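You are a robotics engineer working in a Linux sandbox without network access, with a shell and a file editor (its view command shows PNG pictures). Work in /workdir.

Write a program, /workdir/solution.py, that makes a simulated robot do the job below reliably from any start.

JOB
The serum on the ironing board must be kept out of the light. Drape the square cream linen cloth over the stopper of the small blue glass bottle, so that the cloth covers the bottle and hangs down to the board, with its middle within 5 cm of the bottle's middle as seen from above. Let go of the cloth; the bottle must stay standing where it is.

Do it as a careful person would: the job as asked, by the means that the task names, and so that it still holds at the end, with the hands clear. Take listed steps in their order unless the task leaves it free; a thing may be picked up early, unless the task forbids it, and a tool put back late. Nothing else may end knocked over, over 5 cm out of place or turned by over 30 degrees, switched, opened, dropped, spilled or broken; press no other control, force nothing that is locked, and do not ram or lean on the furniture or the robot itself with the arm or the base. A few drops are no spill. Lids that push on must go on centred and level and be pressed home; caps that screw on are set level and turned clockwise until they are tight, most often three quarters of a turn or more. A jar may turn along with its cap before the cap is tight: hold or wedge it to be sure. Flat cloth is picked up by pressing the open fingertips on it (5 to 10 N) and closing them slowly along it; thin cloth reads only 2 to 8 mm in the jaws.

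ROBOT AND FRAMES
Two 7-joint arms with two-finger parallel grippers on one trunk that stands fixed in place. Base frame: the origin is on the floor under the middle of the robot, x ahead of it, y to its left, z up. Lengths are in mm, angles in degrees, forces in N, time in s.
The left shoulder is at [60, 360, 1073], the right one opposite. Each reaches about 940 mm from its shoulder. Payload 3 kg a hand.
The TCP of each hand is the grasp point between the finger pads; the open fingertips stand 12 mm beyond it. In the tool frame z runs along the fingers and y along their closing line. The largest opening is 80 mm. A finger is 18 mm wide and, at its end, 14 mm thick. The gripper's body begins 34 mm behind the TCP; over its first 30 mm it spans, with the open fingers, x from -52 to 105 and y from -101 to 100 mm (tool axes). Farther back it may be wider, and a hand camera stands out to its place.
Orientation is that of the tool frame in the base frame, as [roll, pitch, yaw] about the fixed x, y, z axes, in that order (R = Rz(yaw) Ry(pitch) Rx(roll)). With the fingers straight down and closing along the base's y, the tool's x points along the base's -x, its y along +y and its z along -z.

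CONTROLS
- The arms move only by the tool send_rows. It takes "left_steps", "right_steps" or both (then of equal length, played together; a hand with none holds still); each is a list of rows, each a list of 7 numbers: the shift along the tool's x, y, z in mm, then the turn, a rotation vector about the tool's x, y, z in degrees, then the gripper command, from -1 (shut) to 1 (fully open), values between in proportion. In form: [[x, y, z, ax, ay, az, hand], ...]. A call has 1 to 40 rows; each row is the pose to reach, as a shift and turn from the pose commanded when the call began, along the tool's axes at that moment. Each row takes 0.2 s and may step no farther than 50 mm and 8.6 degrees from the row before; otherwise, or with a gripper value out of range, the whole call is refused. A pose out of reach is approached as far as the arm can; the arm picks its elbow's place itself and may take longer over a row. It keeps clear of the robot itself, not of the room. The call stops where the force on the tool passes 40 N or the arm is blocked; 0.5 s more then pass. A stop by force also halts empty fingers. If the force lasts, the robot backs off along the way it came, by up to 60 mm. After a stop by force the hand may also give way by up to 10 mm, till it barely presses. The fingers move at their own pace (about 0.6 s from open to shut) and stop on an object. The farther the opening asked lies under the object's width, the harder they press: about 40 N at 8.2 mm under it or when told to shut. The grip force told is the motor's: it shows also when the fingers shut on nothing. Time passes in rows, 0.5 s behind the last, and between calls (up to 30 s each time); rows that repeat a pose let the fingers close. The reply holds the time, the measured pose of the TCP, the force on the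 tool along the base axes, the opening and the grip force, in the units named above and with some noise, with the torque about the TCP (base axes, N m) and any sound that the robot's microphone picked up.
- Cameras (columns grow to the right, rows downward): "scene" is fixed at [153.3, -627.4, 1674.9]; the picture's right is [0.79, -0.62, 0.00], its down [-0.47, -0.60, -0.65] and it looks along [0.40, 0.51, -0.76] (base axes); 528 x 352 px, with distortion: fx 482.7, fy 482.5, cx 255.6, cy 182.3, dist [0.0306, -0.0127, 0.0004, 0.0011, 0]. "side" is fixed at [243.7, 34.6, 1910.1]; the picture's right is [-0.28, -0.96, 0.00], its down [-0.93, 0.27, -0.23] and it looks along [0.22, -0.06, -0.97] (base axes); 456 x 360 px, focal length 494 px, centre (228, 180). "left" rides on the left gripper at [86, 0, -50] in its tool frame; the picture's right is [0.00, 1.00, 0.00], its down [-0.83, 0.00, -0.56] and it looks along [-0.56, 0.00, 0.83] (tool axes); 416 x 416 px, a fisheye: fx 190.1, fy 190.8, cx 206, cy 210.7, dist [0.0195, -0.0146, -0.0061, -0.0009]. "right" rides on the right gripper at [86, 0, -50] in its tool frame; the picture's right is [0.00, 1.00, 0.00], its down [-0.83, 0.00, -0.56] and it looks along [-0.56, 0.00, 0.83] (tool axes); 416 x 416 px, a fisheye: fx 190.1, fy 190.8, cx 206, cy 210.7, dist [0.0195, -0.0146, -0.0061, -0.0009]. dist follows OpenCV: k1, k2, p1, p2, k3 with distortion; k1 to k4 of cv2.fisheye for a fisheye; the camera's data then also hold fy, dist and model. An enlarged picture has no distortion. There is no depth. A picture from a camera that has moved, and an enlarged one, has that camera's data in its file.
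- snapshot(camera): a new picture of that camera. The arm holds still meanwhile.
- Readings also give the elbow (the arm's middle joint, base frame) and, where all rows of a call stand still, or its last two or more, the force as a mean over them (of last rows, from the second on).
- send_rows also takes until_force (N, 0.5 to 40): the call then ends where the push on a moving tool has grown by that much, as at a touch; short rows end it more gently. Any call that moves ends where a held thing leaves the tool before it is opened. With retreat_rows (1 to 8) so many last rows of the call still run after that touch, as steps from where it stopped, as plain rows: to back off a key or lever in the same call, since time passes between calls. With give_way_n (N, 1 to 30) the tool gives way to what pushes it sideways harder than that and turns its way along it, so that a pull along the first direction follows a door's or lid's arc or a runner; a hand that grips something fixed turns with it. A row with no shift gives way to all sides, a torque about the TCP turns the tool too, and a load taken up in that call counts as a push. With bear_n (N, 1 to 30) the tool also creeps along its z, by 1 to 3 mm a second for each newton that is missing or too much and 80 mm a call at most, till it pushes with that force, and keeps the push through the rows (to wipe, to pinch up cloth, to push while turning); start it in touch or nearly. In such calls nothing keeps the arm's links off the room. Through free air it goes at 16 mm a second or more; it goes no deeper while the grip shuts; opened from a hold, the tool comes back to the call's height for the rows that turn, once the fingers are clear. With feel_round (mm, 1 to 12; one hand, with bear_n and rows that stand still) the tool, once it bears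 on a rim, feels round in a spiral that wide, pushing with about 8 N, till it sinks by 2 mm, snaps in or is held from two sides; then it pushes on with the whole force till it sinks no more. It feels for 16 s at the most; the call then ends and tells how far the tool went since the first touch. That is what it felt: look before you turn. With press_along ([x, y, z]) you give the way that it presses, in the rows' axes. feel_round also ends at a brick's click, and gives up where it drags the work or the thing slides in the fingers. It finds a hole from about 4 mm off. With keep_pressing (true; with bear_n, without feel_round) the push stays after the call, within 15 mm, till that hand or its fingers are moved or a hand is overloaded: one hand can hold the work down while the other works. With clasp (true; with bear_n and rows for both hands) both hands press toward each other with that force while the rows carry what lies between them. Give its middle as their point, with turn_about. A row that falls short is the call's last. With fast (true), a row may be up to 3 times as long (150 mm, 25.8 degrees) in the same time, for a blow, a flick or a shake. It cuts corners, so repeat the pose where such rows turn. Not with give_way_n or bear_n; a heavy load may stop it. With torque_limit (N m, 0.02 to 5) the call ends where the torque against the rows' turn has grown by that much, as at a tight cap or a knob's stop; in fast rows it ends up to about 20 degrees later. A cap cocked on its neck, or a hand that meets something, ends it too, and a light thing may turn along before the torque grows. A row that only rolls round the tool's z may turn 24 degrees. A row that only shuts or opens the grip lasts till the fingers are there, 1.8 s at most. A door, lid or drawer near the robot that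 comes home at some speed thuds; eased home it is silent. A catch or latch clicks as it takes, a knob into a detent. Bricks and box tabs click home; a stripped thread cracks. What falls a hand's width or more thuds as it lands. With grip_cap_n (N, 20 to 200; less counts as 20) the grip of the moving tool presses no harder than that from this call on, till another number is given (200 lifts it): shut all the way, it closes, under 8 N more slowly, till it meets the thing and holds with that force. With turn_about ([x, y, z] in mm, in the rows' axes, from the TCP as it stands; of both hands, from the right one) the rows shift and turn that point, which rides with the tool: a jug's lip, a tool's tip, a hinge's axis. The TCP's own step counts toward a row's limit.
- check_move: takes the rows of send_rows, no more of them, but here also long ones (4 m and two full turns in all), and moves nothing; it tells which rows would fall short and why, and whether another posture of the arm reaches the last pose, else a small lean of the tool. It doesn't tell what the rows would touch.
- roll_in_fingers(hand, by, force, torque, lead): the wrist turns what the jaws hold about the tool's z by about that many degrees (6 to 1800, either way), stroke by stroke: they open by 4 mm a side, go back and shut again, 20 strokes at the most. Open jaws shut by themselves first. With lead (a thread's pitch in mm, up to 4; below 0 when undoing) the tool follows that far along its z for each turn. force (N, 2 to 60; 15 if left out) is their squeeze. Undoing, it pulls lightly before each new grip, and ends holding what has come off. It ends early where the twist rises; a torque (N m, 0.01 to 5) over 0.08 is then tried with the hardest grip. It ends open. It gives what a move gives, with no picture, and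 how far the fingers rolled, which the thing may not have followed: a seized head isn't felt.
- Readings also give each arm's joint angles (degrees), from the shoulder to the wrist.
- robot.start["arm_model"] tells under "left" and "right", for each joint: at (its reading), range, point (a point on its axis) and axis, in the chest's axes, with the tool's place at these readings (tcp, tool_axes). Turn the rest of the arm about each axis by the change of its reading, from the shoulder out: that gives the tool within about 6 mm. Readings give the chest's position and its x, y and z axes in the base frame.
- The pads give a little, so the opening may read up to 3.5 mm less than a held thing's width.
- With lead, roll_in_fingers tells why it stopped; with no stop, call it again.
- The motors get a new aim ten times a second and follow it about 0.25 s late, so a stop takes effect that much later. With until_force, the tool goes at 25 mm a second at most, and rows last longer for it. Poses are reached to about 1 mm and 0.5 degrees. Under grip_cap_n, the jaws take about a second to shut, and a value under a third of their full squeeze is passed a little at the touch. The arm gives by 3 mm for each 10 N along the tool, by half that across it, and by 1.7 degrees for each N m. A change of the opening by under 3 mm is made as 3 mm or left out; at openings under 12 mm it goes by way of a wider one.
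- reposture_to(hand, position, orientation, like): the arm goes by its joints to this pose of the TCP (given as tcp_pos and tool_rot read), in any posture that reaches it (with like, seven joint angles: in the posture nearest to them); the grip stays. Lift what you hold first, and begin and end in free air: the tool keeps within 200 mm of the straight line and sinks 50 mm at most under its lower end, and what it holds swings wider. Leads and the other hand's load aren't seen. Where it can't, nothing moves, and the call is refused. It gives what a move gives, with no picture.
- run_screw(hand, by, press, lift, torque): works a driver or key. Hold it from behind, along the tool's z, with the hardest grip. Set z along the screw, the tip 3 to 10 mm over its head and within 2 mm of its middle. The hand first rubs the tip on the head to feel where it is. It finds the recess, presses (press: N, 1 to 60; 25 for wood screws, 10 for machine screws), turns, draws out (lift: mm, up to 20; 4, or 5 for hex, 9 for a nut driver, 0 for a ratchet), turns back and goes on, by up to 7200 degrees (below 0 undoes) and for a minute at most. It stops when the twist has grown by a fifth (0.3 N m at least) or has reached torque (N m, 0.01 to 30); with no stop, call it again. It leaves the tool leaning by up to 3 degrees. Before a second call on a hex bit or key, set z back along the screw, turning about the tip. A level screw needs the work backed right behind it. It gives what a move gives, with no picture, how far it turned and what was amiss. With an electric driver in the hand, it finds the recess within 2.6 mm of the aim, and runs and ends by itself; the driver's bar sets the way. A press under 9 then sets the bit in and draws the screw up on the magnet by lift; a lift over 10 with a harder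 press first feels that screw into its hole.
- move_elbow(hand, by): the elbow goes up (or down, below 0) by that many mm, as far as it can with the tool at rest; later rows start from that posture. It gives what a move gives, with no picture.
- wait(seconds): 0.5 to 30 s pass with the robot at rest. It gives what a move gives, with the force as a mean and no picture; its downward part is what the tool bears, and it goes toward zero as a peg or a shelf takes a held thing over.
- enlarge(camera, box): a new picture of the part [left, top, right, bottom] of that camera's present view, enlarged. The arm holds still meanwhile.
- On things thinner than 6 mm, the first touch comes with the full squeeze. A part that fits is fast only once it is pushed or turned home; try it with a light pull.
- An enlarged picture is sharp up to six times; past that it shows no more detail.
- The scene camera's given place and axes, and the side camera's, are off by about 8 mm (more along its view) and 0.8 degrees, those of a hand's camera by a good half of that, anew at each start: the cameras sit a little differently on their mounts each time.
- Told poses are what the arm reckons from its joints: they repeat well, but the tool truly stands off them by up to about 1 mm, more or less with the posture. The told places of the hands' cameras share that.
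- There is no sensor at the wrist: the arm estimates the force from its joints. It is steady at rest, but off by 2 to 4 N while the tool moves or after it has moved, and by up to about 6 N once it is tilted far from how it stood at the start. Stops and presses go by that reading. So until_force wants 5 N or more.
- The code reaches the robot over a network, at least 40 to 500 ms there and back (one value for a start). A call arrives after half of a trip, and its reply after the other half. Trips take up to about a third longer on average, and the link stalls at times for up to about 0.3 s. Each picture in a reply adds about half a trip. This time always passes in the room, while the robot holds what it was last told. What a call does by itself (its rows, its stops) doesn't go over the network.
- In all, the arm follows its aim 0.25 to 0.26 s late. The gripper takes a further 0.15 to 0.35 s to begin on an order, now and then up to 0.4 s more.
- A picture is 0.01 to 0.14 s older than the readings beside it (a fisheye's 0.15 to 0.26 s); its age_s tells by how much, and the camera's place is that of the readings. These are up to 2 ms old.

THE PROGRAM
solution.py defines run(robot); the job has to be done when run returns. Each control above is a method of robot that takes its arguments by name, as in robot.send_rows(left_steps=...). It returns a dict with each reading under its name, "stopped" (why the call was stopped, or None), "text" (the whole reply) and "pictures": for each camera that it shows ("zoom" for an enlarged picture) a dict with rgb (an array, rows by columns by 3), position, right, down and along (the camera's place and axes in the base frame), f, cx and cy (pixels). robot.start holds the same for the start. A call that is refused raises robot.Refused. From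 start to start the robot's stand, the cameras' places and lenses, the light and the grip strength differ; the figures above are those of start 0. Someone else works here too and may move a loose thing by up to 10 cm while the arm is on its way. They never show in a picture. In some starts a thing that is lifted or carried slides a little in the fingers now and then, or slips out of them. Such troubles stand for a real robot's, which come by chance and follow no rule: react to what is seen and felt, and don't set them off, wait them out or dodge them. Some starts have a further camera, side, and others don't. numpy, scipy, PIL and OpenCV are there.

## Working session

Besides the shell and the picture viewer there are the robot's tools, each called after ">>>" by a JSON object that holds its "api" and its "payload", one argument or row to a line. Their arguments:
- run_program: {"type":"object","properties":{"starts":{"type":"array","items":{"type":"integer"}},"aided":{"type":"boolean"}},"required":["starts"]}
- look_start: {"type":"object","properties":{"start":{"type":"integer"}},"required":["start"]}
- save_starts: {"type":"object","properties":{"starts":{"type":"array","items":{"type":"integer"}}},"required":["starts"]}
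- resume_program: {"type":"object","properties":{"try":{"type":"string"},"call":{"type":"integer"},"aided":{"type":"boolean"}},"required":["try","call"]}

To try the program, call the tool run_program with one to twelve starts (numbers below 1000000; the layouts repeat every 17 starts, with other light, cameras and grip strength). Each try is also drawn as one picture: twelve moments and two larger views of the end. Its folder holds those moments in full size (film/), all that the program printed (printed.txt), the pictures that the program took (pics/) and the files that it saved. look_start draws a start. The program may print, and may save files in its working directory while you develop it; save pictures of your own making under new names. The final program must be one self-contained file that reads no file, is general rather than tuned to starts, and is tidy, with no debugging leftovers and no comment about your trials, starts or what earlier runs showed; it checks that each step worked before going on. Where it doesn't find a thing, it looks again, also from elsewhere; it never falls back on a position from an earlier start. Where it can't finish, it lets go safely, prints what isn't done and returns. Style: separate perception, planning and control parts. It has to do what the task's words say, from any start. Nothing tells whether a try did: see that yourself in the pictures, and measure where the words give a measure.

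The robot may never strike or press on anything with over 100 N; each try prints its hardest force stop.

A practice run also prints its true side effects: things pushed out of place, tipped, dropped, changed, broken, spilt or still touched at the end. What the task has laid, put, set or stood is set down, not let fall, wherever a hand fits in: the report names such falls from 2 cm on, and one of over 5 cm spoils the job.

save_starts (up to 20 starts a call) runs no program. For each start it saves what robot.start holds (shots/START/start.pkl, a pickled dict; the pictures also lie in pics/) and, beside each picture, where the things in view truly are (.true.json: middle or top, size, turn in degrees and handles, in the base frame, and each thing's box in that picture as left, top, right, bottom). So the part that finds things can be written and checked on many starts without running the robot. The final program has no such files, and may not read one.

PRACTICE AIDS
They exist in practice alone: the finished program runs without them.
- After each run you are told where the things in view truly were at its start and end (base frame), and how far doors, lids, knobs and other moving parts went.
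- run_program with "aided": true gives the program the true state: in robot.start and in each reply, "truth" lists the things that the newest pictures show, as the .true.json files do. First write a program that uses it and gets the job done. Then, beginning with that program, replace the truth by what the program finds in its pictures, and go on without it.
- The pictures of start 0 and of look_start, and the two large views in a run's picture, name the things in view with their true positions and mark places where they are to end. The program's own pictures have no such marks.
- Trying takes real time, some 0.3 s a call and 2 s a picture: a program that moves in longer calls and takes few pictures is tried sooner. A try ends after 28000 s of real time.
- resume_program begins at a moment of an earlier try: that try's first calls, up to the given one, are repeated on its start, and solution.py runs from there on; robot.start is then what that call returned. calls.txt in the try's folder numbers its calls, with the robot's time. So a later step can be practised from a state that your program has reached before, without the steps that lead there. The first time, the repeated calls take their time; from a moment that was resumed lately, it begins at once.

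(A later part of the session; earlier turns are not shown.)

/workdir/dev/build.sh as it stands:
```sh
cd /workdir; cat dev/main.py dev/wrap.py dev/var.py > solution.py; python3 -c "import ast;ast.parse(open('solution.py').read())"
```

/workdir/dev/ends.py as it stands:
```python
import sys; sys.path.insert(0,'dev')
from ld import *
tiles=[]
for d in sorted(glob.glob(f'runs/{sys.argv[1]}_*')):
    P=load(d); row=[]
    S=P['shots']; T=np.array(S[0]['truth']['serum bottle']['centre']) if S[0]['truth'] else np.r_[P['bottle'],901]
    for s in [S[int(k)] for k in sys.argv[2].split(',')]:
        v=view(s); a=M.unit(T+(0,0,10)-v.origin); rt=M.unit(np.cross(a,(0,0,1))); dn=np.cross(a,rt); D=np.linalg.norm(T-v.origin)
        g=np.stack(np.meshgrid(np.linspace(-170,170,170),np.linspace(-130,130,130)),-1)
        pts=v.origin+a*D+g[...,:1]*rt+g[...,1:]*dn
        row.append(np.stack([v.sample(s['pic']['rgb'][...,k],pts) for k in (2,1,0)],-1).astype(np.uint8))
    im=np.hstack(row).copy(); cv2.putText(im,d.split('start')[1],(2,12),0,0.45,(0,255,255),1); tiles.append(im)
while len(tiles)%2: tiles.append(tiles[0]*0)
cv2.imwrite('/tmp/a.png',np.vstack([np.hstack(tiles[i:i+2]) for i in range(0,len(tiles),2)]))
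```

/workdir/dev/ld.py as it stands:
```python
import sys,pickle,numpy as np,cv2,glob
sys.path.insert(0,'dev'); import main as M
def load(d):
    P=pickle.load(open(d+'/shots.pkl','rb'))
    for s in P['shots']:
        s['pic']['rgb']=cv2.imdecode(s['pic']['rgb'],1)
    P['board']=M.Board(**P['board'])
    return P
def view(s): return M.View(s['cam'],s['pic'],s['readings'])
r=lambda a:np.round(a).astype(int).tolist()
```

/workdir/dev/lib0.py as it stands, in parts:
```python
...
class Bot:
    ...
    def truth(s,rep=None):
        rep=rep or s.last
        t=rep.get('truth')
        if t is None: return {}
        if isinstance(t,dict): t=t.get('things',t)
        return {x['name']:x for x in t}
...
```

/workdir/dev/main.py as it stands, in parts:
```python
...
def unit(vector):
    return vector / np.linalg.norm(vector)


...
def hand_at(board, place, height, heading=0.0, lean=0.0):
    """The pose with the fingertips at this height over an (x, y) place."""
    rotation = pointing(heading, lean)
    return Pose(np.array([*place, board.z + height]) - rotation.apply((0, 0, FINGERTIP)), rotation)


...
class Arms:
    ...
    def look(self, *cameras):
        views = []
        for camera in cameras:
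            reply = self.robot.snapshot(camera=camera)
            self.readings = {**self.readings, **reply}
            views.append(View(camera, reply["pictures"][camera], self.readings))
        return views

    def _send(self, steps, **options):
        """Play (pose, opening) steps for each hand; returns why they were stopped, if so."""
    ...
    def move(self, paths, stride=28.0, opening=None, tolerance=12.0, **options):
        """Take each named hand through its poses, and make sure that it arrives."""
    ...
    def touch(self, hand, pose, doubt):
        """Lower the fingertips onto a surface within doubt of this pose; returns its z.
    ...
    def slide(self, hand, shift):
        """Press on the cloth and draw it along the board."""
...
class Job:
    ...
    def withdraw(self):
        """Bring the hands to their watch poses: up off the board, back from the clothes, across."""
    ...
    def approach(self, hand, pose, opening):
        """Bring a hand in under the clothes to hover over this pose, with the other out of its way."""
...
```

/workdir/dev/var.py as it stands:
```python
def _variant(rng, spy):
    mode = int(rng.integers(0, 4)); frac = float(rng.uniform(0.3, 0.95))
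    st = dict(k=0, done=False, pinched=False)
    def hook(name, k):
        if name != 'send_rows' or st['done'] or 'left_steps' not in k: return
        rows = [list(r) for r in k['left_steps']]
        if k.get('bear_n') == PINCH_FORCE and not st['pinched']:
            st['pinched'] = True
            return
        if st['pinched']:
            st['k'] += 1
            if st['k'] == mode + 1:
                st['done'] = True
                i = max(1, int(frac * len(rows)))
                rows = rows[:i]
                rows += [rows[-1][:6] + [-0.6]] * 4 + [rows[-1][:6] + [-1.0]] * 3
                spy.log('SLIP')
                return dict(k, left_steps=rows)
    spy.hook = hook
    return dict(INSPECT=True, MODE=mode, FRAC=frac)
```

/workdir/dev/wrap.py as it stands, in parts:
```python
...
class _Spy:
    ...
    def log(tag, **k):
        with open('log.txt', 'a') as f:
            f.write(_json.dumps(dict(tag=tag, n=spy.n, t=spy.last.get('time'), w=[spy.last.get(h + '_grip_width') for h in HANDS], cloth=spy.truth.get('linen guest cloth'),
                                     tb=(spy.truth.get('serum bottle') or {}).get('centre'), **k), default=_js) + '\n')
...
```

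View /tmp/a.png

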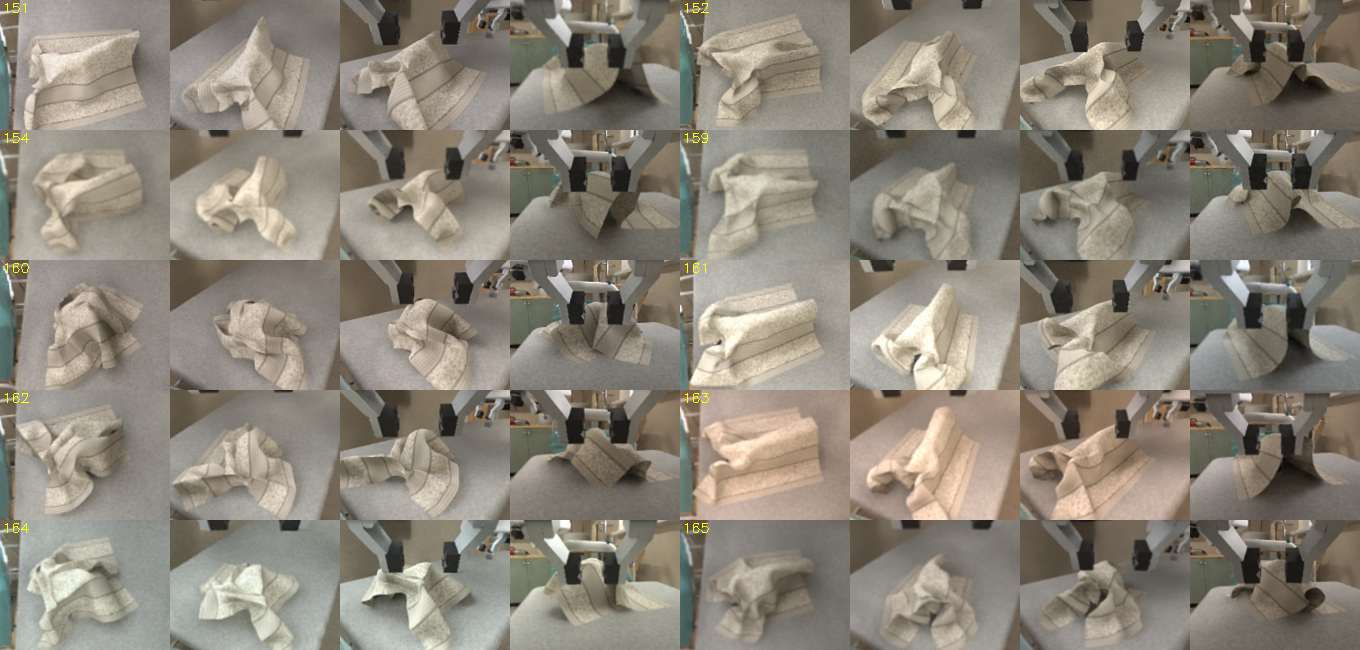

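```bash
cd /workdir/dev && cat > var_move.py <<'EOF'
def _variant(rng, spy):
    what = ['bottle', 'bottle', 'cloth'][int(rng.integers(0, 3))]
    ang = rng.uniform(0, 2 * np.pi); d = rng.uniform(60, 100) * np.array([np.cos(ang), np.sin(ang)])
    if what == 'bottle': d[1] = np.clip(d[1], -65, 100)
    else: d = np.clip(d, (-60, -100), (60, 60))
    st = dict(done=False, seen=False)
    orig = Job.pick_up
    def pick_up(self, cloth):
        if not st['done']:
            st['done'] = True
            a = self.arms; b = self.board
            B = np.array(spy.truth['serum bottle']['centre'][:2])
            if what == 'bottle':
                at = lambda p, h: hand_at(b, p, h, 0.0, 15.0)
                o = np.array([3.0, 0])
                a.move({'left': [at(B + o, 150), at(B + o, 90), at(B + o, 30)]}, opening=70.0, stride=14.0)
                a._send({'left': [(a.pose('left'), 28.0)] * 6})
                a.move({'left': [at(B + o, 38), at(B + o + d, 38), at(B + o + d, 30)]}, stride=8.0)
                a._send({'left': [(a.pose('left'), 70.0)] * 5})
                a.move({'left': [at(B + o + d, 130)]}, stride=14.0)
            else:
                p = cloth.middle + unit(d) * 50 * np.array([0.6, 1]) + rng.uniform(-25, 25, 2); p[0] = min(p[0], b.middle - max(d[0], 0) + 30)
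                pose = hand_at(b, p, 0.0, 0.0, 15.0)
                self.approach('right', pose, 80.0); a.touch('right', pose, doubt=20.0); a.slide('right', d)
            self.withdraw(); a.look('left', 'right')
            spy.log('MOVED', B=np.round(np.array(spy.truth['serum bottle']['centre'][:2]) - B).tolist(), C=spy.truth['linen guest cloth']['centre'])
        return orig(self, cloth)
    Job.pick_up = pick_up
    return dict(INSPECT=False, WHAT=what, D=np.round(d).tolist())
EOF
cp var_move.py var.py; sh build.sh
```

```text
(no output)
```

>>> {"api": "run_program", "payload": {
  "starts": [166,167,168,169,170,171,172,173,174,175,176,177],
  "aided": true
}}

```text
start 166: the program ran to its end; ended at 104 s after 55 calls; force stops 0; side effects: none; picture: runs/015_start166/film.png
truly, at the start (base frame, mm): linen guest cloth middle [530.0, -137.0, 880.0], its own corners [[670.0, -277.0, 880.0], [670.0, 3.0, 880.0], [390.0, 3.0, 880.0], [390.0, -277.0, 880.0]], 100% lying open; ironing board top top [530.0, -137.0, 879.0], turned -90.0 degrees; iron heat dial middle [515.0, 309.0, 939.0], turned to 0.0 degrees (shut 0.0, open 270.0); iron middle [530.0, 309.0, 936.0], turned -180.0 degrees; serum cap middle [490.0, 100.0, 938.0], turned 90.0 degrees; serum bottle middle [490.0, 100.0, 901.0], turned 90.0 degrees; deodorant cap middle [560.0, -430.0, 969.0], turned 90.0 degrees; deodorant stick middle [560.0, -430.0, 919.0], turned 90.0 degrees; ironing board middle [530.0, -249.0, 439.0], turned -90.0 degrees; iron plug middle [937.0, 309.0, 920.0], turned -90.0 degrees; blouse on a hanger middle [560.0, -116.0, 1545.0], turned 91.0 degrees; t-shirt on a hanger middle [623.0, -107.0, 1496.0], turned 89.0 degrees
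truly, at the end (base frame, mm): linen guest cloth middle [501.0, 106.0, 905.0], its own corners [[638.0, 7.0, 880.0], [513.0, 164.0, 881.0], [405.0, 186.0, 880.0], [449.0, -28.0, 880.0]], 57% lying open; ironing board top top [530.0, -137.0, 879.0], turned -90.0 degrees; serum cap middle [490.0, 100.0, 938.0], turned 90.0 degrees; deodorant cap middle [560.0, -430.0, 969.0], turned 90.0 degrees; serum bottle middle [490.0, 100.0, 901.0], turned 90.0 degrees; iron heat dial middle [515.0, 309.0, 939.0], turned to 0.0 degrees (shut 0.0, open 270.0); deodorant stick middle [560.0, -430.0, 919.0], turned 90.0 degrees; iron middle [530.0, 309.0, 936.0], turned -180.0 degrees; ironing board middle [530.0, -249.0, 439.0], turned -90.0 degrees
truly, parts that move: iron heat dial turns from 0 (shut) to 270 (open) degrees: 0 at the start, 0 to 0 on the way, 0 at the end

start 167: the program ran to its end; ended at 84 s after 57 calls; force stops 0; side effects: none; picture: runs/015_start167/film.png
truly, at the start (base frame, mm): linen guest cloth middle [580.0, -137.0, 880.0], its own corners [[720.0, -277.0, 880.0], [720.0, 3.0, 880.0], [440.0, 3.0, 880.0], [440.0, -277.0, 880.0]], 100% lying open; ironing board top top [580.0, -137.0, 879.0], turned -90.0 degrees; serum cap middle [540.0, 100.0, 938.0], turned 90.0 degrees; iron heat dial middle [565.0, 309.0, 939.0], turned to 0.0 degrees (shut 0.0, open 270.0); serum bottle middle [540.0, 100.0, 901.0], turned 90.0 degrees; iron middle [580.0, 309.0, 936.0], turned -180.0 degrees; deodorant cap middle [610.0, -430.0, 969.0], turned 90.0 degrees; deodorant stick middle [610.0, -430.0, 919.0], turned 90.0 degrees; ironing board middle [580.0, -249.0, 439.0], turned -90.0 degrees
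truly, at the end (base frame, mm): linen guest cloth middle [542.0, 102.0, 903.0], its own corners [[681.0, 1.0, 880.0], [561.0, 232.0, 880.0], [438.0, 173.0, 880.0], [472.0, -29.0, 880.0]], 60% lying open; ironing board top top [580.0, -137.0, 879.0], turned -90.0 degrees; serum cap middle [540.0, 100.0, 938.0], turned 90.0 degrees; deodorant cap middle [610.0, -430.0, 969.0], turned 90.0 degrees; serum bottle middle [540.0, 100.0, 901.0], turned 90.0 degrees; iron heat dial middle [565.0, 309.0, 939.0], turned to 0.0 degrees (shut 0.0, open 270.0); deodorant stick middle [610.0, -430.0, 919.0], turned 90.0 degrees; iron middle [580.0, 309.0, 936.0], turned -180.0 degrees; ironing board middle [580.0, -249.0, 439.0], turned -90.0 degrees
truly, parts that move: iron heat dial turns from 0 (shut) to 270 (open) degrees: 0 at the start, 0 to 0 on the way, 0 at the end

start 168: the program ran to its end; ended at 89 s after 55 calls; force stops 0; side effects: serum was pushed out of place; serum was to be left alone; picture: runs/015_start168/film.png
truly, at the start (base frame, mm): linen guest cloth middle [530.0, -137.0, 880.0], its own corners [[670.0, -277.0, 880.0], [670.0, 3.0, 880.0], [390.0, 3.0, 880.0], [390.0, -277.0, 880.0]], 100% lying open; ironing board top top [530.0, -137.0, 879.0], turned -90.0 degrees; iron heat dial middle [515.0, 309.0, 939.0], turned to 0.0 degrees (shut 0.0, open 270.0); iron middle [530.0, 309.0, 936.0], turned -180.0 degrees; serum cap middle [490.0, 100.0, 938.0], turned 90.0 degrees; serum bottle middle [490.0, 100.0, 901.0], turned 90.0 degrees; deodorant cap middle [560.0, -430.0, 969.0], turned 90.0 degrees; deodorant stick middle [560.0, -430.0, 919.0], turned 90.0 degrees; ironing board middle [530.0, -249.0, 439.0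], turned -90.0 degrees; blouse on a hanger middle [560.0, -116.0, 1545.0], turned 91.0 degrees; t-shirt on a hanger middle [623.0, -107.0, 1496.0], turned 89.0 degrees; iron plug middle [937.0, 309.0, 920.0], turned -90.0 degrees; shirt on a hanger middle [771.0, -100.0, 1465.0], turned 88.0 degrees
truly, at the end (base frame, mm): linen guest cloth middle [531.0, 58.0, 904.0], its own corners [[597.0, -75.0, 880.0], [608.0, 126.0, 880.0], [522.0, 142.0, 884.0], [390.0, -29.0, 880.0]], 58% lying open; ironing board top top [530.0, -137.0, 879.0], turned -90.0 degrees; deodorant cap middle [560.0, -430.0, 969.0], turned 90.0 degrees; serum cap middle [547.0, 45.0, 938.0], turned 90.0 degrees; iron heat dial middle [515.0, 309.0, 939.0], turned to 0.0 degrees (shut 0.0, open 270.0); deodorant stick middle [560.0, -430.0, 919.0], turned 90.0 degrees; serum bottle middle [547.0, 45.0, 901.0], turned 90.0 degrees; iron middle [530.0, 309.0, 936.0], turned -180.0 degrees; ironing board middle [530.0, -249.0, 439.0], turned -90.0 degrees
truly, parts that move: iron heat dial turns from 0 (shut) to 270 (open) degrees: 0 at the start, 0 to 0 on the way, 0 at the end

start 169: the program ran to its end; ended at 89 s after 55 calls; force stops 0; side effects: serum was pushed out of place; serum was to be left alone; picture: runs/015_start169/film.png
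truly, at the start (base frame, mm): linen guest cloth middle [580.0, -137.0, 880.0], its own corners [[720.0, -277.0, 880.0], [720.0, 3.0, 880.0], [440.0, 3.0, 880.0], [440.0, -277.0, 880.0]], 100% lying open; ironing board top top [580.0, -137.0, 879.0], turned -90.0 degrees; iron heat dial middle [565.0, 309.0, 939.0], turned to 0.0 degrees (shut 0.0, open 270.0); serum cap middle [540.0, 100.0, 938.0], turned 90.0 degrees; serum bottle middle [540.0, 100.0, 901.0], turned 90.0 degrees; iron middle [580.0, 309.0, 936.0], turned -180.0 degrees; deodorant cap middle [610.0, -430.0, 969.0], turned 90.0 degrees; deodorant stick middle [610.0, -430.0, 919.0], turned 90.0 degrees; ironing board middle [580.0, -249.0, 439.0], turned -90.0 degrees
truly, at the end (base frame, mm): linen guest cloth middle [606.0, 128.0, 907.0], its own corners [[742.0, 26.0, 880.0], [617.0, 195.0, 880.0], [551.0, 259.0, 869.0], [494.0, 4.0, 880.0]], 66% lying open; ironing board top top [580.0, -137.0, 879.0], turned -90.0 degrees; deodorant cap middle [610.0, -430.0, 969.0], turned 90.0 degrees; serum cap middle [605.0, 129.0, 938.0], turned 90.0 degrees; iron heat dial middle [565.0, 309.0, 939.0], turned to 0.0 degrees (shut 0.0, open 270.0); serum bottle middle [605.0, 129.0, 901.0], turned 90.0 degrees; deodorant stick middle [610.0, -430.0, 919.0], turned 90.0 degrees; iron middle [580.0, 309.0, 936.0], turned -180.0 degrees; ironing board middle [580.0, -249.0, 439.0], turned -90.0 degrees
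truly, parts that move: iron heat dial turns from 0 (shut) to 270 (open) degrees: 0 at the start, 0 to 0 on the way, 0 at the end

start 170: the program ran to its end; ended at 95 s after 55 calls; force stops 0; side effects: serum was pushed out of place; serum was to be left alone; picture: runs/015_start170/film.png
truly, at the start (base frame, mm): linen guest cloth middle [530.0, -87.0, 880.0], its own corners [[670.0, -227.0, 880.0], [670.0, 53.0, 880.0], [390.0, 53.0, 880.0], [390.0, -227.0, 880.0]], 100% lying open; ironing board top top [530.0, -87.0, 879.0], turned -90.0 degrees; serum cap middle [490.0, 150.0, 938.0], turned 90.0 degrees; iron heat dial middle [515.0, 359.0, 939.0], turned to 0.0 degrees (shut 0.0, open 270.0); serum bottle middle [490.0, 150.0, 901.0], turned 90.0 degrees; iron middle [530.0, 359.0, 936.0], turned -180.0 degrees; deodorant cap middle [560.0, -380.0, 969.0], turned 90.0 degrees; deodorant stick middle [560.0, -380.0, 919.0], turned 90.0 degrees; ironing board middle [530.0, -199.0, 439.0], turned -90.0 degrees
truly, at the end (base frame, mm): linen guest cloth middle [483.0, 260.0, 912.0], its own corners [[631.0, 185.0, 880.0], [517.0, 302.0, 840.0], [358.0, 335.0, 910.0], [373.0, 154.0, 880.0]], 57% lying open; ironing board top top [530.0, -87.0, 879.0], turned -90.0 degrees; serum cap middle [487.0, 245.0, 938.0], turned 90.0 degrees; deodorant cap middle [560.0, -380.0, 969.0], turned 90.0 degrees; serum bottle middle [487.0, 245.0, 901.0], turned 90.0 degrees; iron heat dial middle [514.0, 360.0, 940.0], turned to 0.0 degrees (shut 0.0, open 270.0); deodorant stick middle [560.0, -380.0, 919.0], turned 90.0 degrees; iron middle [529.0, 360.0, 936.0], turned 179.0 degrees; ironing board middle [530.0, -199.0, 439.0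], turned -90.0 degrees
truly, parts that move: iron heat dial turns from 0 (shut) to 270 (open) degrees: 0 at the start, 0 to 0 on the way, 0 at the end

start 171: the program ran to its end; ended at 81 s after 55 calls; force stops 0; side effects: serum was pushed out of place; serum was to be left alone; picture: runs/015_start171/film.png
truly, at the start (base frame, mm): linen guest cloth middle [530.0, -138.0, 880.0], its own corners [[670.0, -277.0, 880.0], [670.0, 2.0, 880.0], [390.0, 3.0, 880.0], [390.0, -277.0, 880.0]], 100% lying open; ironing board top top [530.0, -137.0, 879.0], turned -90.0 degrees; iron heat dial middle [515.0, 309.0, 939.0], turned to 0.0 degrees (shut 0.0, open 270.0); serum cap middle [490.0, 100.0, 938.0], turned 90.0 degrees; iron middle [530.0, 309.0, 936.0], turned -180.0 degrees; serum bottle middle [490.0, 100.0, 901.0], turned 90.0 degrees; deodorant cap middle [560.0, -430.0, 969.0], turned 90.0 degrees; deodorant stick middle [560.0, -430.0, 919.0], turned 90.0 degrees; ironing board middle [530.0, -250.0, 439.0], turned -90.0 degrees; t-shirt on a hanger middle [623.0, -107.0, 1496.0], turned 89.0 degrees; blouse on a hanger middle [560.0, -116.0, 1545.0], turned 91.0 degrees
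truly, at the end (base frame, mm): linen guest cloth middle [564.0, 120.0, 906.0], its own corners [[713.0, 35.0, 880.0], [578.0, 227.0, 880.0], [480.0, 220.0, 880.0], [459.0, -10.0, 880.0]], 65% lying open; ironing board top top [530.0, -137.0, 879.0], turned -90.0 degrees; deodorant cap middle [560.0, -430.0, 969.0], turned 90.0 degrees; serum cap middle [564.0, 120.0, 938.0], turned 91.0 degrees; iron heat dial middle [515.0, 309.0, 939.0], turned to 0.0 degrees (shut 0.0, open 270.0); deodorant stick middle [560.0, -430.0, 919.0], turned 90.0 degrees; serum bottle middle [564.0, 120.0, 901.0], turned 91.0 degrees; iron middle [530.0, 309.0, 936.0], turned -180.0 degrees; ironing board middle [530.0, -250.0, 439.0], turned -90.0 degrees
truly, parts that move: iron heat dial turns from 0 (shut) to 270 (open) degrees: 0 at the start, 0 to 0 on the way, 0 at the end

start 172: the program ran to its end; ended at 88 s after 55 calls; force stops 0; side effects: serum was pushed out of place; serum was to be left alone; picture: runs/015_start172/film.png
truly, at the start (base frame, mm): linen guest cloth middle [580.0, -137.0, 880.0], its own corners [[720.0, -277.0, 880.0], [720.0, 3.0, 880.0], [440.0, 3.0, 880.0], [440.0, -277.0, 880.0]], 100% lying open; ironing board top top [580.0, -137.0, 879.0], turned -90.0 degrees; serum cap middle [540.0, 100.0, 938.0], turned 90.0 degrees; serum bottle middle [540.0, 100.0, 901.0], turned 90.0 degrees; iron heat dial middle [565.0, 309.0, 939.0], turned to 0.0 degrees (shut 0.0, open 270.0); iron middle [580.0, 309.0, 936.0], turned -180.0 degrees; deodorant cap middle [610.0, -430.0, 969.0], turned 90.0 degrees; ironing board middle [580.0, -249.0, 439.0], turned -90.0 degrees; deodorant stick middle [610.0, -430.0,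 919.0], turned 90.0 degrees; blouse on a hanger middle [610.0, -116.0, 1545.0], turned 91.0 degrees
truly, at the end (base frame, mm): linen guest cloth middle [482.0, 51.0, 902.0], its own corners [[617.0, -35.0, 880.0], [490.0, 139.0, 880.0], [378.0, 136.0, 846.0], [458.0, -108.0, 880.0]], 62% lying open; ironing board top top [580.0, -137.0, 879.0], turned -90.0 degrees; deodorant cap middle [610.0, -430.0, 969.0], turned 90.0 degrees; serum cap middle [483.0, 46.0, 938.0], turned 93.0 degrees; iron heat dial middle [565.0, 309.0, 939.0], turned to 0.0 degrees (shut 0.0, open 270.0); serum bottle middle [483.0, 46.0, 901.0], turned 93.0 degrees; deodorant stick middle [610.0, -430.0, 919.0], turned 90.0 degrees; iron middle [580.0, 309.0, 936.0], turned -180.0 degrees; ironing board middle [580.0, -249.0, 439.0], turned -90.0 degrees
truly, parts that move: iron heat dial turns from 0 (shut) to 270 (open) degrees: 0 at the start, 0 to 0 on the way, 0 at the end

start 173: the program ran to its end; ended at 84 s after 58 calls; force stops 0; side effects: none; picture: runs/015_start173/film.png
truly, at the start (base frame, mm): linen guest cloth middle [530.0, -88.0, 880.0], its own corners [[670.0, -227.0, 880.0], [670.0, 52.0, 880.0], [390.0, 53.0, 880.0], [390.0, -227.0, 880.0]], 100% lying open; ironing board top top [530.0, -87.0, 879.0], turned -90.0 degrees; serum cap middle [490.0, 150.0, 938.0], turned 90.0 degrees; serum bottle middle [490.0, 150.0, 901.0], turned 90.0 degrees; iron heat dial middle [515.0, 359.0, 939.0], turned to 0.0 degrees (shut 0.0, open 270.0); iron middle [530.0, 359.0, 936.0], turned -180.0 degrees; deodorant cap middle [560.0, -380.0, 969.0], turned 90.0 degrees; ironing board middle [530.0, -200.0, 439.0], turned -90.0 degrees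; deodorant stick middle [560.0, -380.0, 919.0], turned 90.0 degrees
truly, at the end (base frame, mm): linen guest cloth middle [501.0, 156.0, 903.0], its own corners [[634.0, 48.0, 880.0], [495.0, 257.0, 880.0], [414.0, 242.0, 880.0], [440.0, 33.0, 880.0]], 53% lying open; ironing board top top [530.0, -87.0, 879.0], turned -90.0 degrees; serum cap middle [490.0, 150.0, 938.0], turned 90.0 degrees; deodorant cap middle [560.0, -380.0, 969.0], turned 90.0 degrees; serum bottle middle [490.0, 150.0, 901.0], turned 90.0 degrees; iron heat dial middle [515.0, 359.0, 939.0], turned to 0.0 degrees (shut 0.0, open 270.0); deodorant stick middle [560.0, -380.0, 919.0], turned 90.0 degrees; iron middle [530.0, 359.0, 936.0], turned -180.0 degrees; ironing board middle [530.0, -200.0, 439.0], turned -90.0 degrees
truly, parts that move: iron heat dial turns from 0 (shut) to 270 (open) degrees: 0 at the start, 0 to 0 on the way, 0 at the end

start 174: the program ran to its end; ended at 87 s after 55 calls; force stops 0; side effects: serum was pushed out of place; serum was to be left alone; picture: runs/015_start174/film.png
truly, at the start (base frame, mm): linen guest cloth middle [530.0, -138.0, 880.0], its own corners [[670.0, -277.0, 880.0], [670.0, 2.0, 880.0], [390.0, 3.0, 880.0], [390.0, -277.0, 880.0]], 100% lying open; ironing board top top [530.0, -137.0, 879.0], turned -90.0 degrees; iron heat dial middle [515.0, 309.0, 939.0], turned to 0.0 degrees (shut 0.0, open 270.0); iron middle [530.0, 309.0, 936.0], turned -180.0 degrees; deodorant cap middle [560.0, -430.0, 969.0], turned 90.0 degrees; ironing board middle [530.0, -250.0, 439.0], turned -90.0 degrees; serum cap middle [490.0, 100.0, 938.0], turned 90.0 degrees; deodorant stick middle [560.0, -430.0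, 919.0], turned 90.0 degrees; serum bottle middle [490.0, 100.0, 901.0], turned 90.0 degrees; iron plug middle [938.0, 309.0, 920.0], turned -90.0 degrees
truly, at the end (base frame, mm): linen guest cloth middle [426.0, 77.0, 904.0], its own corners [[587.0, 25.0, 880.0], [397.0, 206.0, 882.0], [324.0, 157.0, 851.0], [399.0, -87.0, 880.0]], 64% lying open; ironing board top top [530.0, -137.0, 879.0], turned -90.0 degrees; serum cap middle [429.0, 67.0, 938.0], turned 90.0 degrees; deodorant cap middle [560.0, -430.0, 969.0], turned 90.0 degrees; iron heat dial middle [515.0, 309.0, 939.0], turned to 0.0 degrees (shut 0.0, open 270.0); serum bottle middle [429.0, 67.0, 901.0], turned 90.0 degrees; deodorant stick middle [560.0, -430.0, 919.0], turned 90.0 degrees; iron middle [530.0, 309.0, 936.0], turned -180.0 degrees; ironing board middle [530.0, -250.0, 439.0], turned -90.0 degrees
truly, parts that move: iron heat dial turns from 0 (shut) to 270 (open) degrees: 0 at the start, 0 to 0 on the way, 0 at the end

start 175: the program ran to its end; ended at 78 s after 55 calls; force stops 0; side effects: none; picture: runs/015_start175/film.png
truly, at the start (base frame, mm): linen guest cloth middle [580.0, -137.0, 880.0], its own corners [[720.0, -277.0, 880.0], [720.0, 3.0, 880.0], [440.0, 3.0, 880.0], [440.0, -277.0, 880.0]], 100% lying open; ironing board top top [580.0, -137.0, 879.0], turned -90.0 degrees; serum cap middle [540.0, 100.0, 938.0], turned 90.0 degrees; serum bottle middle [540.0, 100.0, 901.0], turned 90.0 degrees; iron heat dial middle [565.0, 309.0, 939.0], turned to 0.0 degrees (shut 0.0, open 270.0); deodorant cap middle [610.0, -430.0, 969.0], turned 90.0 degrees; iron middle [580.0, 309.0, 936.0], turned -180.0 degrees; deodorant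 stick middle [610.0, -430.0, 919.0], turned 90.0 degrees; ironing board middle [580.0, -249.0, 439.0], turned -90.0 degrees
truly, at the end (base frame, mm): linen guest cloth middle [541.0, 101.0, 902.0], its own corners [[585.0, -44.0, 880.0], [618.0, 198.0, 880.0], [485.0, 216.0, 880.0], [424.0, -5.0, 880.0]], 61% lying open; ironing board top top [580.0, -137.0, 879.0], turned -90.0 degrees; serum cap middle [540.0, 100.0, 938.0], turned 90.0 degrees; deodorant cap middle [610.0, -430.0, 969.0], turned 90.0 degrees; serum bottle middle [540.0, 100.0, 901.0], turned 90.0 degrees; iron heat dial middle [565.0, 309.0, 939.0], turned to 0.0 degrees (shut 0.0, open 270.0); deodorant stick middle [610.0, -430.0, 919.0], turned 90.0 degrees; iron middle [580.0, 309.0, 936.0], turned -180.0 degrees; ironing board middle [580.0, -249.0, 439.0], turned -90.0 degrees
truly, parts that move: iron heat dial turns from 0 (shut) to 270 (open) degrees: 0 at the start, 0 to 0 on the way, 0 at the end

start 176: the program ran to its end; ended at 87 s after 55 calls; force stops 0; side effects: serum was pushed out of place; serum was to be left alone; picture: runs/015_start176/film.png
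truly, at the start (base frame, mm): linen guest cloth middle [530.0, -87.0, 880.0], its own corners [[670.0, -227.0, 880.0], [670.0, 53.0, 880.0], [390.0, 53.0, 880.0], [390.0, -227.0, 880.0]], 100% lying open; ironing board top top [530.0, -87.0, 879.0], turned -90.0 degrees; serum cap middle [490.0, 150.0, 938.0], turned 90.0 degrees; serum bottle middle [490.0, 150.0, 901.0], turned 90.0 degrees; iron heat dial middle [515.0, 359.0, 939.0], turned to 0.0 degrees (shut 0.0, open 270.0); deodorant cap middle [560.0, -380.0, 969.0], turned 90.0 degrees; iron middle [530.0, 359.0, 936.0], turned -180.0 degrees; deodorant stick middle [560.0, -380.0, 919.0], turned 90.0 degrees; ironing board middle [530.0, -199.0, 439.0], turned -90.0 degrees; blouse on a hanger middle [560.0, -66.0, 1545.0], turned 91.0 degrees; t-shirt on a hanger middle [623.0, -57.0, 1496.0], turned 89.0 degrees
truly, at the end (base frame, mm): linen guest cloth middle [565.0, 166.0, 905.0], its own corners [[699.0, 70.0, 880.0], [595.0, 251.0, 880.0], [491.0, 273.0, 880.0], [451.0, 45.0, 880.0]], 61% lying open; ironing board top top [530.0, -87.0, 879.0], turned -90.0 degrees; deodorant cap middle [560.0, -380.0, 969.0], turned 90.0 degrees; serum cap middle [566.0, 169.0, 938.0], turned 90.0 degrees; iron heat dial middle [515.0, 359.0, 939.0], turned to 0.0 degrees (shut 0.0, open 270.0); deodorant stick middle [560.0, -380.0, 919.0], turned 90.0 degrees; serum bottle middle [566.0, 169.0, 901.0], turned 90.0 degrees; iron middle [530.0, 359.0, 936.0], turned -180.0 degrees; ironing board middle [530.0, -199.0, 439.0], turned -90.0 degrees
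truly, parts that move: iron heat dial turns from 0 (shut) to 270 (open) degrees: 0 at the start, 0 to 0 on the way, 0 at the end

start 177: the program ran to its end; ended at 80 s after 55 calls; force stops 0; side effects: none; picture: runs/015_start177/film.png
truly, at the start (base frame, mm): linen guest cloth middle [530.0, -137.0, 880.0], its own corners [[670.0, -277.0, 880.0], [670.0, 3.0, 880.0], [390.0, 3.0, 880.0], [390.0, -277.0, 880.0]], 100% lying open; ironing board top top [530.0, -137.0, 879.0], turned -90.0 degrees; iron heat dial middle [515.0, 309.0, 939.0], turned to 0.0 degrees (shut 0.0, open 270.0); serum cap middle [490.0, 100.0, 938.0], turned 90.0 degrees; iron middle [530.0, 309.0, 936.0], turned -180.0 degrees; serum bottle middle [490.0, 100.0, 901.0], turned 90.0 degrees; deodorant cap middle [560.0, -430.0, 969.0], turned 90.0 degrees; deodorant stick middle [560.0, -430.0, 919.0], turned 90.0 degrees; ironing board middle [530.0, -249.0, 439.0], turned -90.0 degrees; blouse on a hanger middle [560.0, -116.0, 1545.0], turned 91.0 degrees; t-shirt on a hanger middle [623.0, -107.0, 1496.0], turned 89.0 degrees; shirt on a hanger middle [771.0, -100.0, 1465.0], turned 88.0 degrees
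truly, at the end (base frame, mm): linen guest cloth middle [491.0, 98.0, 906.0], its own corners [[629.0, 13.0, 880.0], [460.0, 159.0, 891.0], [423.0, 80.0, 891.0], [422.0, -44.0, 880.0]], 51% lying open; ironing board top top [530.0, -137.0, 879.0], turned -90.0 degrees; serum cap middle [490.0, 100.0, 938.0], turned 90.0 degrees; deodorant cap middle [560.0, -430.0, 969.0], turned 90.0 degrees; serum bottle middle [490.0, 100.0, 901.0], turned 90.0 degrees; iron heat dial middle [515.0, 309.0, 939.0], turned to 0.0 degrees (shut 0.0, open 270.0); deodorant stick middle [560.0, -430.0, 919.0], turned 90.0 degrees; iron middle [530.0, 309.0, 936.0], turned -180.0 degrees; ironing board middle [530.0, -249.0, 439.0], turned -90.0 degrees
truly, parts that move: iron heat dial turns from 0 (shut) to 270 (open) degrees: 0 at the start, 0 to 0 on the way, 0 at the end
```

```bash
cd /workdir && python3 dev/res.py 015; python3 dev/ends.py 015 -4,-3,-2,-1 
```

```text
166 ['cloth',[49.0,42.0]]
   #13 R z2 a1.00  MOVED {'B': [0.0,0.0],'C': [555.0,-111.0,880.0]} open {'o': 64,'length': 277} h[36,-139] <TA: the cloth or the bottle has moved. t46>
   #28 R z2 a0.98  open {'o': 64,'length': 275} h[56,-115] d(-131 s140) d(-65 s138) d(-15 s138) be[-2,3] laid z65 CHK pk78.0 s[] m[16,1] TRUE[11,6] top75 op0.57 w192 tr[54,-110] <Done t104>
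167 ['cloth',[60.0,-64.0]]
   #13 R z1 a1.00  MOVED {'B': [0.0,0.0],'C': [617.0,-184.0,880.0]} open {'o': 64,'length': 277} h[42,-139] <TA: the cloth or the bottle has moved. t36>
   #28 R z1 a1.00  open {'o': 64,'length': 276} h[61,-186] d(-195 s149) d(-54 s148) d(-6 s147) be[3,0] laid z65 CHK pk62.0 s[] m[5,5] TRUE[2,2] top78 op0.60 w211 tr[36,-114] <Done t84>
168 ['bottle',[56.0,-55.0]]
   #13 R z1 a1.00  MOVED {'B': [57.0,-55.0],'C': [530.0,-137.0,880.0]} open {'o': 64,'length': 277} h[-24,-86] <TA: the cloth or the bottle has moved. t42>
   #28 R z1 a1.00  open {'o': 64,'length': 277} h[-22,-88] d(-119 s143) d(-61 s146) d(-8 s146) be[-4,1] laid z64 CHK pk68.0 s[] m[-23,16] TRUE[-16,13] top78 op0.58 w212 tr[-54,-97] <Done t88>
169 ['bottle',[64.0,28.0]]
   #13 R z1 a1.00  MOVED {'B': [65.0,29.0],'C': [580.0,-137.0,880.0]} open {'o': 64,'length': 271} h[-31,-173] <TA: the cloth or the bottle has moved. t41>
   #28 R z1 a0.99  open {'o': 64,'length': 272} h[-31,-173] d(-172 s142) d(-62 s140) d(-14 s142) be[-4,-2] laid z99 CHK pk74.0 s[] m[-5,-2] TRUE[1,-1] top97 op0.66 w248 tr[13,-114] <Done t89>
170 ['bottle',[-4.0,95.0]]
   #13 R z1 a1.00  MOVED {'B': [-3.0,95.0],'C': [530.0,-87.0,880.0]} open {'o': 64,'length': 279} h[34,-234] <TA: the cloth or the bottle has moved. t41>
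   #28 R z1 a1.00  open {'o': 64,'length': 279} h[34,-234] d(-239 s147) d(-57 s150) d(-5 s149) be[-4,2] laid z121 CHK pk72.0 s[] m[2,-17] TRUE[-4,15] top98 op0.57 w259 tr[15,-76] <Done t95>
171 ['bottle',[74.0,19.0]]
   #13 R z1 a1.00  MOVED {'B': [74.0,20.0],'C': [530.0,-138.0,880.0]} open {'o': 64,'length': 276} h[-37,-164] <TA: the cloth or the bottle has moved. t38>
   #28 R z1 a1.00  open {'o': 64,'length': 276} h[-38,-164] d(-163 s140) d(-63 s142) d(-13 s143) be[-5,-4] laid z99 CHK pk70.0 s[] m[6,2] TRUE[0,0] top93 op0.65 w257 tr[22,-108] <Done t81>
172 ['bottle',[-60.0,-54.0]]
   #13 R z1 a1.00  MOVED {'B': [-57.0,-54.0],'C': [580.0,-137.0,880.0]} open {'o': 64,'length': 274} h[96,-90] <TA: the cloth or the bottle has moved. t41>
   #28 R z1 a1.00  open {'o': 64,'length': 274} h[96,-90] d(-124 s145) d(-60 s138) d(-15 s138) be[2,0] laid z64 CHK pk74.0 s[] m[12,-1] TRUE[-1,5] top78 op0.62 w174 tr[54,-118] <Done t88>
173 ['cloth',[57.0,-40.0]]
   #14 R z1 a1.00  MOVED {'B': [0.0,0.0],'C': [585.0,-124.0,880.0]} open {'o': 64,'length': 284} h[36,-139] <TA: the cloth or the bottle has moved. t36>
   #29 R z1 a0.96  open {'o': 64,'length': 287} h[51,-174] d(-185 s153) d(-51 s158) d(3 s160) be[-1,3] laid z65 CHK pk72.0 s[] m[14,1] TRUE[11,6] top76 op0.53 w194 tr[47,-110] <Done t84>
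174 ['bottle',[-62.0,-34.0]]
   #13 R z1 a0.99  MOVED {'B': [-61.0,-33.0],'C': [530.0,-137.0,880.0]} open {'o': 64,'length': 274} h[93,-111] <TA: the cloth or the bottle has moved. t41>
   #28 R z1 a0.99  open {'o': 64,'length': 274} h[93,-111] d(-142 s155) d(-49 s144) d(-11 s144) be[-3,-2] laid z65 CHK pk64.0 s[] m[17,8] TRUE[-3,10] top75 op0.64 w218 tr[64,-98] <Done t87>
175 ['cloth',[-35.0,60.0]]
   #13 R z1 a1.01  MOVED {'B': [0.0,0.0],'C': [547.0,-78.0,880.0]} open {'o': 64,'length': 274} h[39,-144] <TA: the cloth or the bottle has moved. t36>
   #28 R z1 a1.00  open {'o': 64,'length': 274} h[-22,-82] d(-119 s140) d(-63 s138) d(-17 s144) be[3,-1] laid z64 CHK pk58.0 s[] m[-4,9] TRUE[1,1] top78 op0.61 w165 tr[-36,-124] <Done t77>
176 ['bottle',[75.0,19.0]]
   #13 R z1 a1.00  MOVED {'B': [76.0,19.0],'C': [530.0,-87.0,880.0]} open {'o': 64,'length': 282} h[-45,-162] <TA: the cloth or the bottle has moved. t41>
   #28 R z1 a1.00  open {'o': 64,'length': 282} h[-45,-160] d(-161 s154) d(-50 s154) d(0 s154) be[-9,-2] laid z97 CHK pk70.0 s[] m[-4,4] TRUE[-1,-3] top99 op0.61 w249 tr[9,-112] <Done t86>
177 ['cloth',[26.0,60.0]]
   #13 R z1 a1.00  MOVED {'B': [0.0,0.0],'C': [549.0,-90.0,880.0]} open {'o': 64,'length': 282} h[36,-139] <TA: the cloth or the bottle has moved. t37>
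   #28 R z1 a1.00  open {'o': 64,'length': 282} h[57,-90] d(-119 s154) d(-50 s155) d(0 s154) be[-1,3] laid z65 CHK pk76.0 s[] m[8,-6] TRUE[1,-2] top76 op0.51 w214 tr[36,-116] <Done t79>
```

View /workdir/runs/015_start170/film.png

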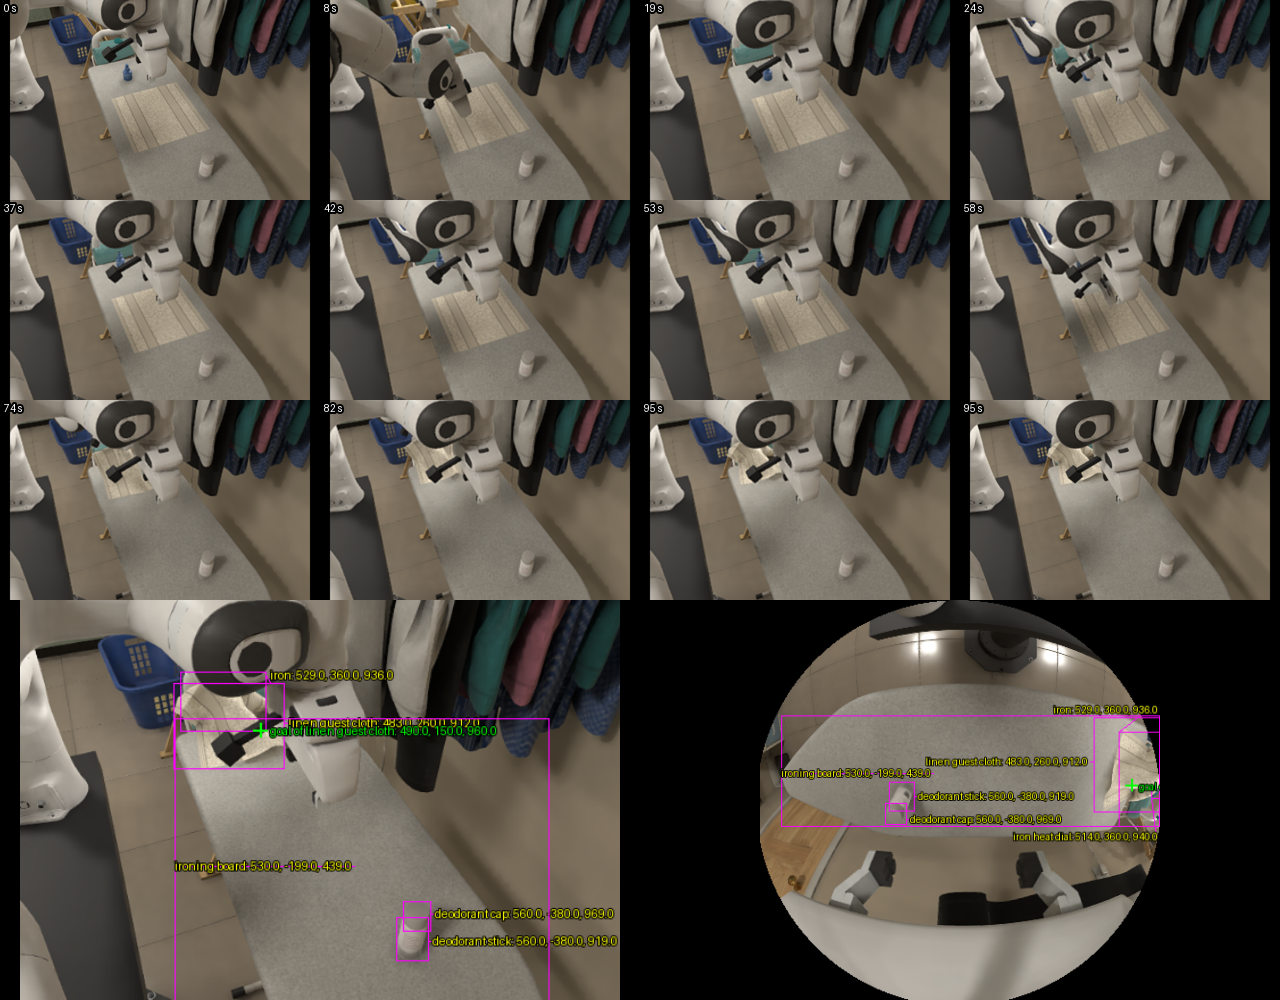

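```bash
cd /workdir && python3 - <<'EOF'
import sys; sys.path.insert(0,'dev')
from ld import *
P=load('runs/015_start170')
for s in P['shots']: print(s['n'],s['cam'],s['truth']['iron']['centre'],s['truth']['serum bottle']['centre'])
print(P['board'].iron)
EOF
sed -i "s/T=np.array(S\[0\]\['truth'\]\['serum bottle'\]\['centre'\]) if S\[0\]\['truth'\] else/T=np.array(S[-1]['truth']['serum bottle']['centre']) if S[-1]['truth'] else/" dev/ends.py; python3 dev/ends.py 015 -4,-3,-2,-1
```

```text
3 right [530.0, 359.0, 936.0] [490.0, 150.0, 901.0]
4 left [530.0, 359.0, 936.0] [490.0, 150.0, 901.0]
10 right [530.0, 359.0, 936.0] [490.0, 150.0, 901.0]
11 left [530.0, 359.0, 936.0] [490.0, 150.0, 901.0]
12 right [530.0, 359.0, 936.0] [490.0, 150.0, 901.0]
13 left [530.0, 359.0, 936.0] [490.0, 150.0, 901.0]
20 left [530.0, 360.0, 936.0] [487.0, 245.0, 901.0]
21 right [530.0, 360.0, 936.0] [487.0, 245.0, 901.0]
23 left [530.0, 360.0, 936.0] [487.0, 245.0, 901.0]
24 right [530.0, 360.0, 936.0] [487.0, 245.0, 901.0]
27 right [530.0, 360.0, 936.0] [487.0, 245.0, 901.0]
28 left [530.0, 360.0, 936.0] [487.0, 245.0, 901.0]
30 left [530.0, 360.0, 936.0] [487.0, 245.0, 901.0]
31 right [530.0, 360.0, 936.0] [487.0, 245.0, 901.0]
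37 right [530.0, 360.0, 936.0] [487.0, 245.0, 901.0]
38 left [530.0, 360.0, 936.0] [487.0, 245.0, 901.0]
40 right [530.0, 360.0, 936.0] [487.0, 245.0, 901.0]
41 left [530.0, 360.0, 936.0] [487.0, 245.0, 901.0]
43 right [530.0, 360.0, 936.0] [487.0, 245.0, 901.0]
44 left [530.0, 360.0, 936.0] [487.0, 245.0, 901.0]
49 right [529.0, 360.0, 936.0] [487.0, 245.0, 901.0]
50 left [529.0, 360.0, 936.0] [487.0, 245.0, 901.0]
52 left [529.0, 360.0, 936.0] [487.0, 245.0, 901.0]
54 left [529.0, 360.0, 936.0] [487.0, 245.0, 901.0]
312.5
```

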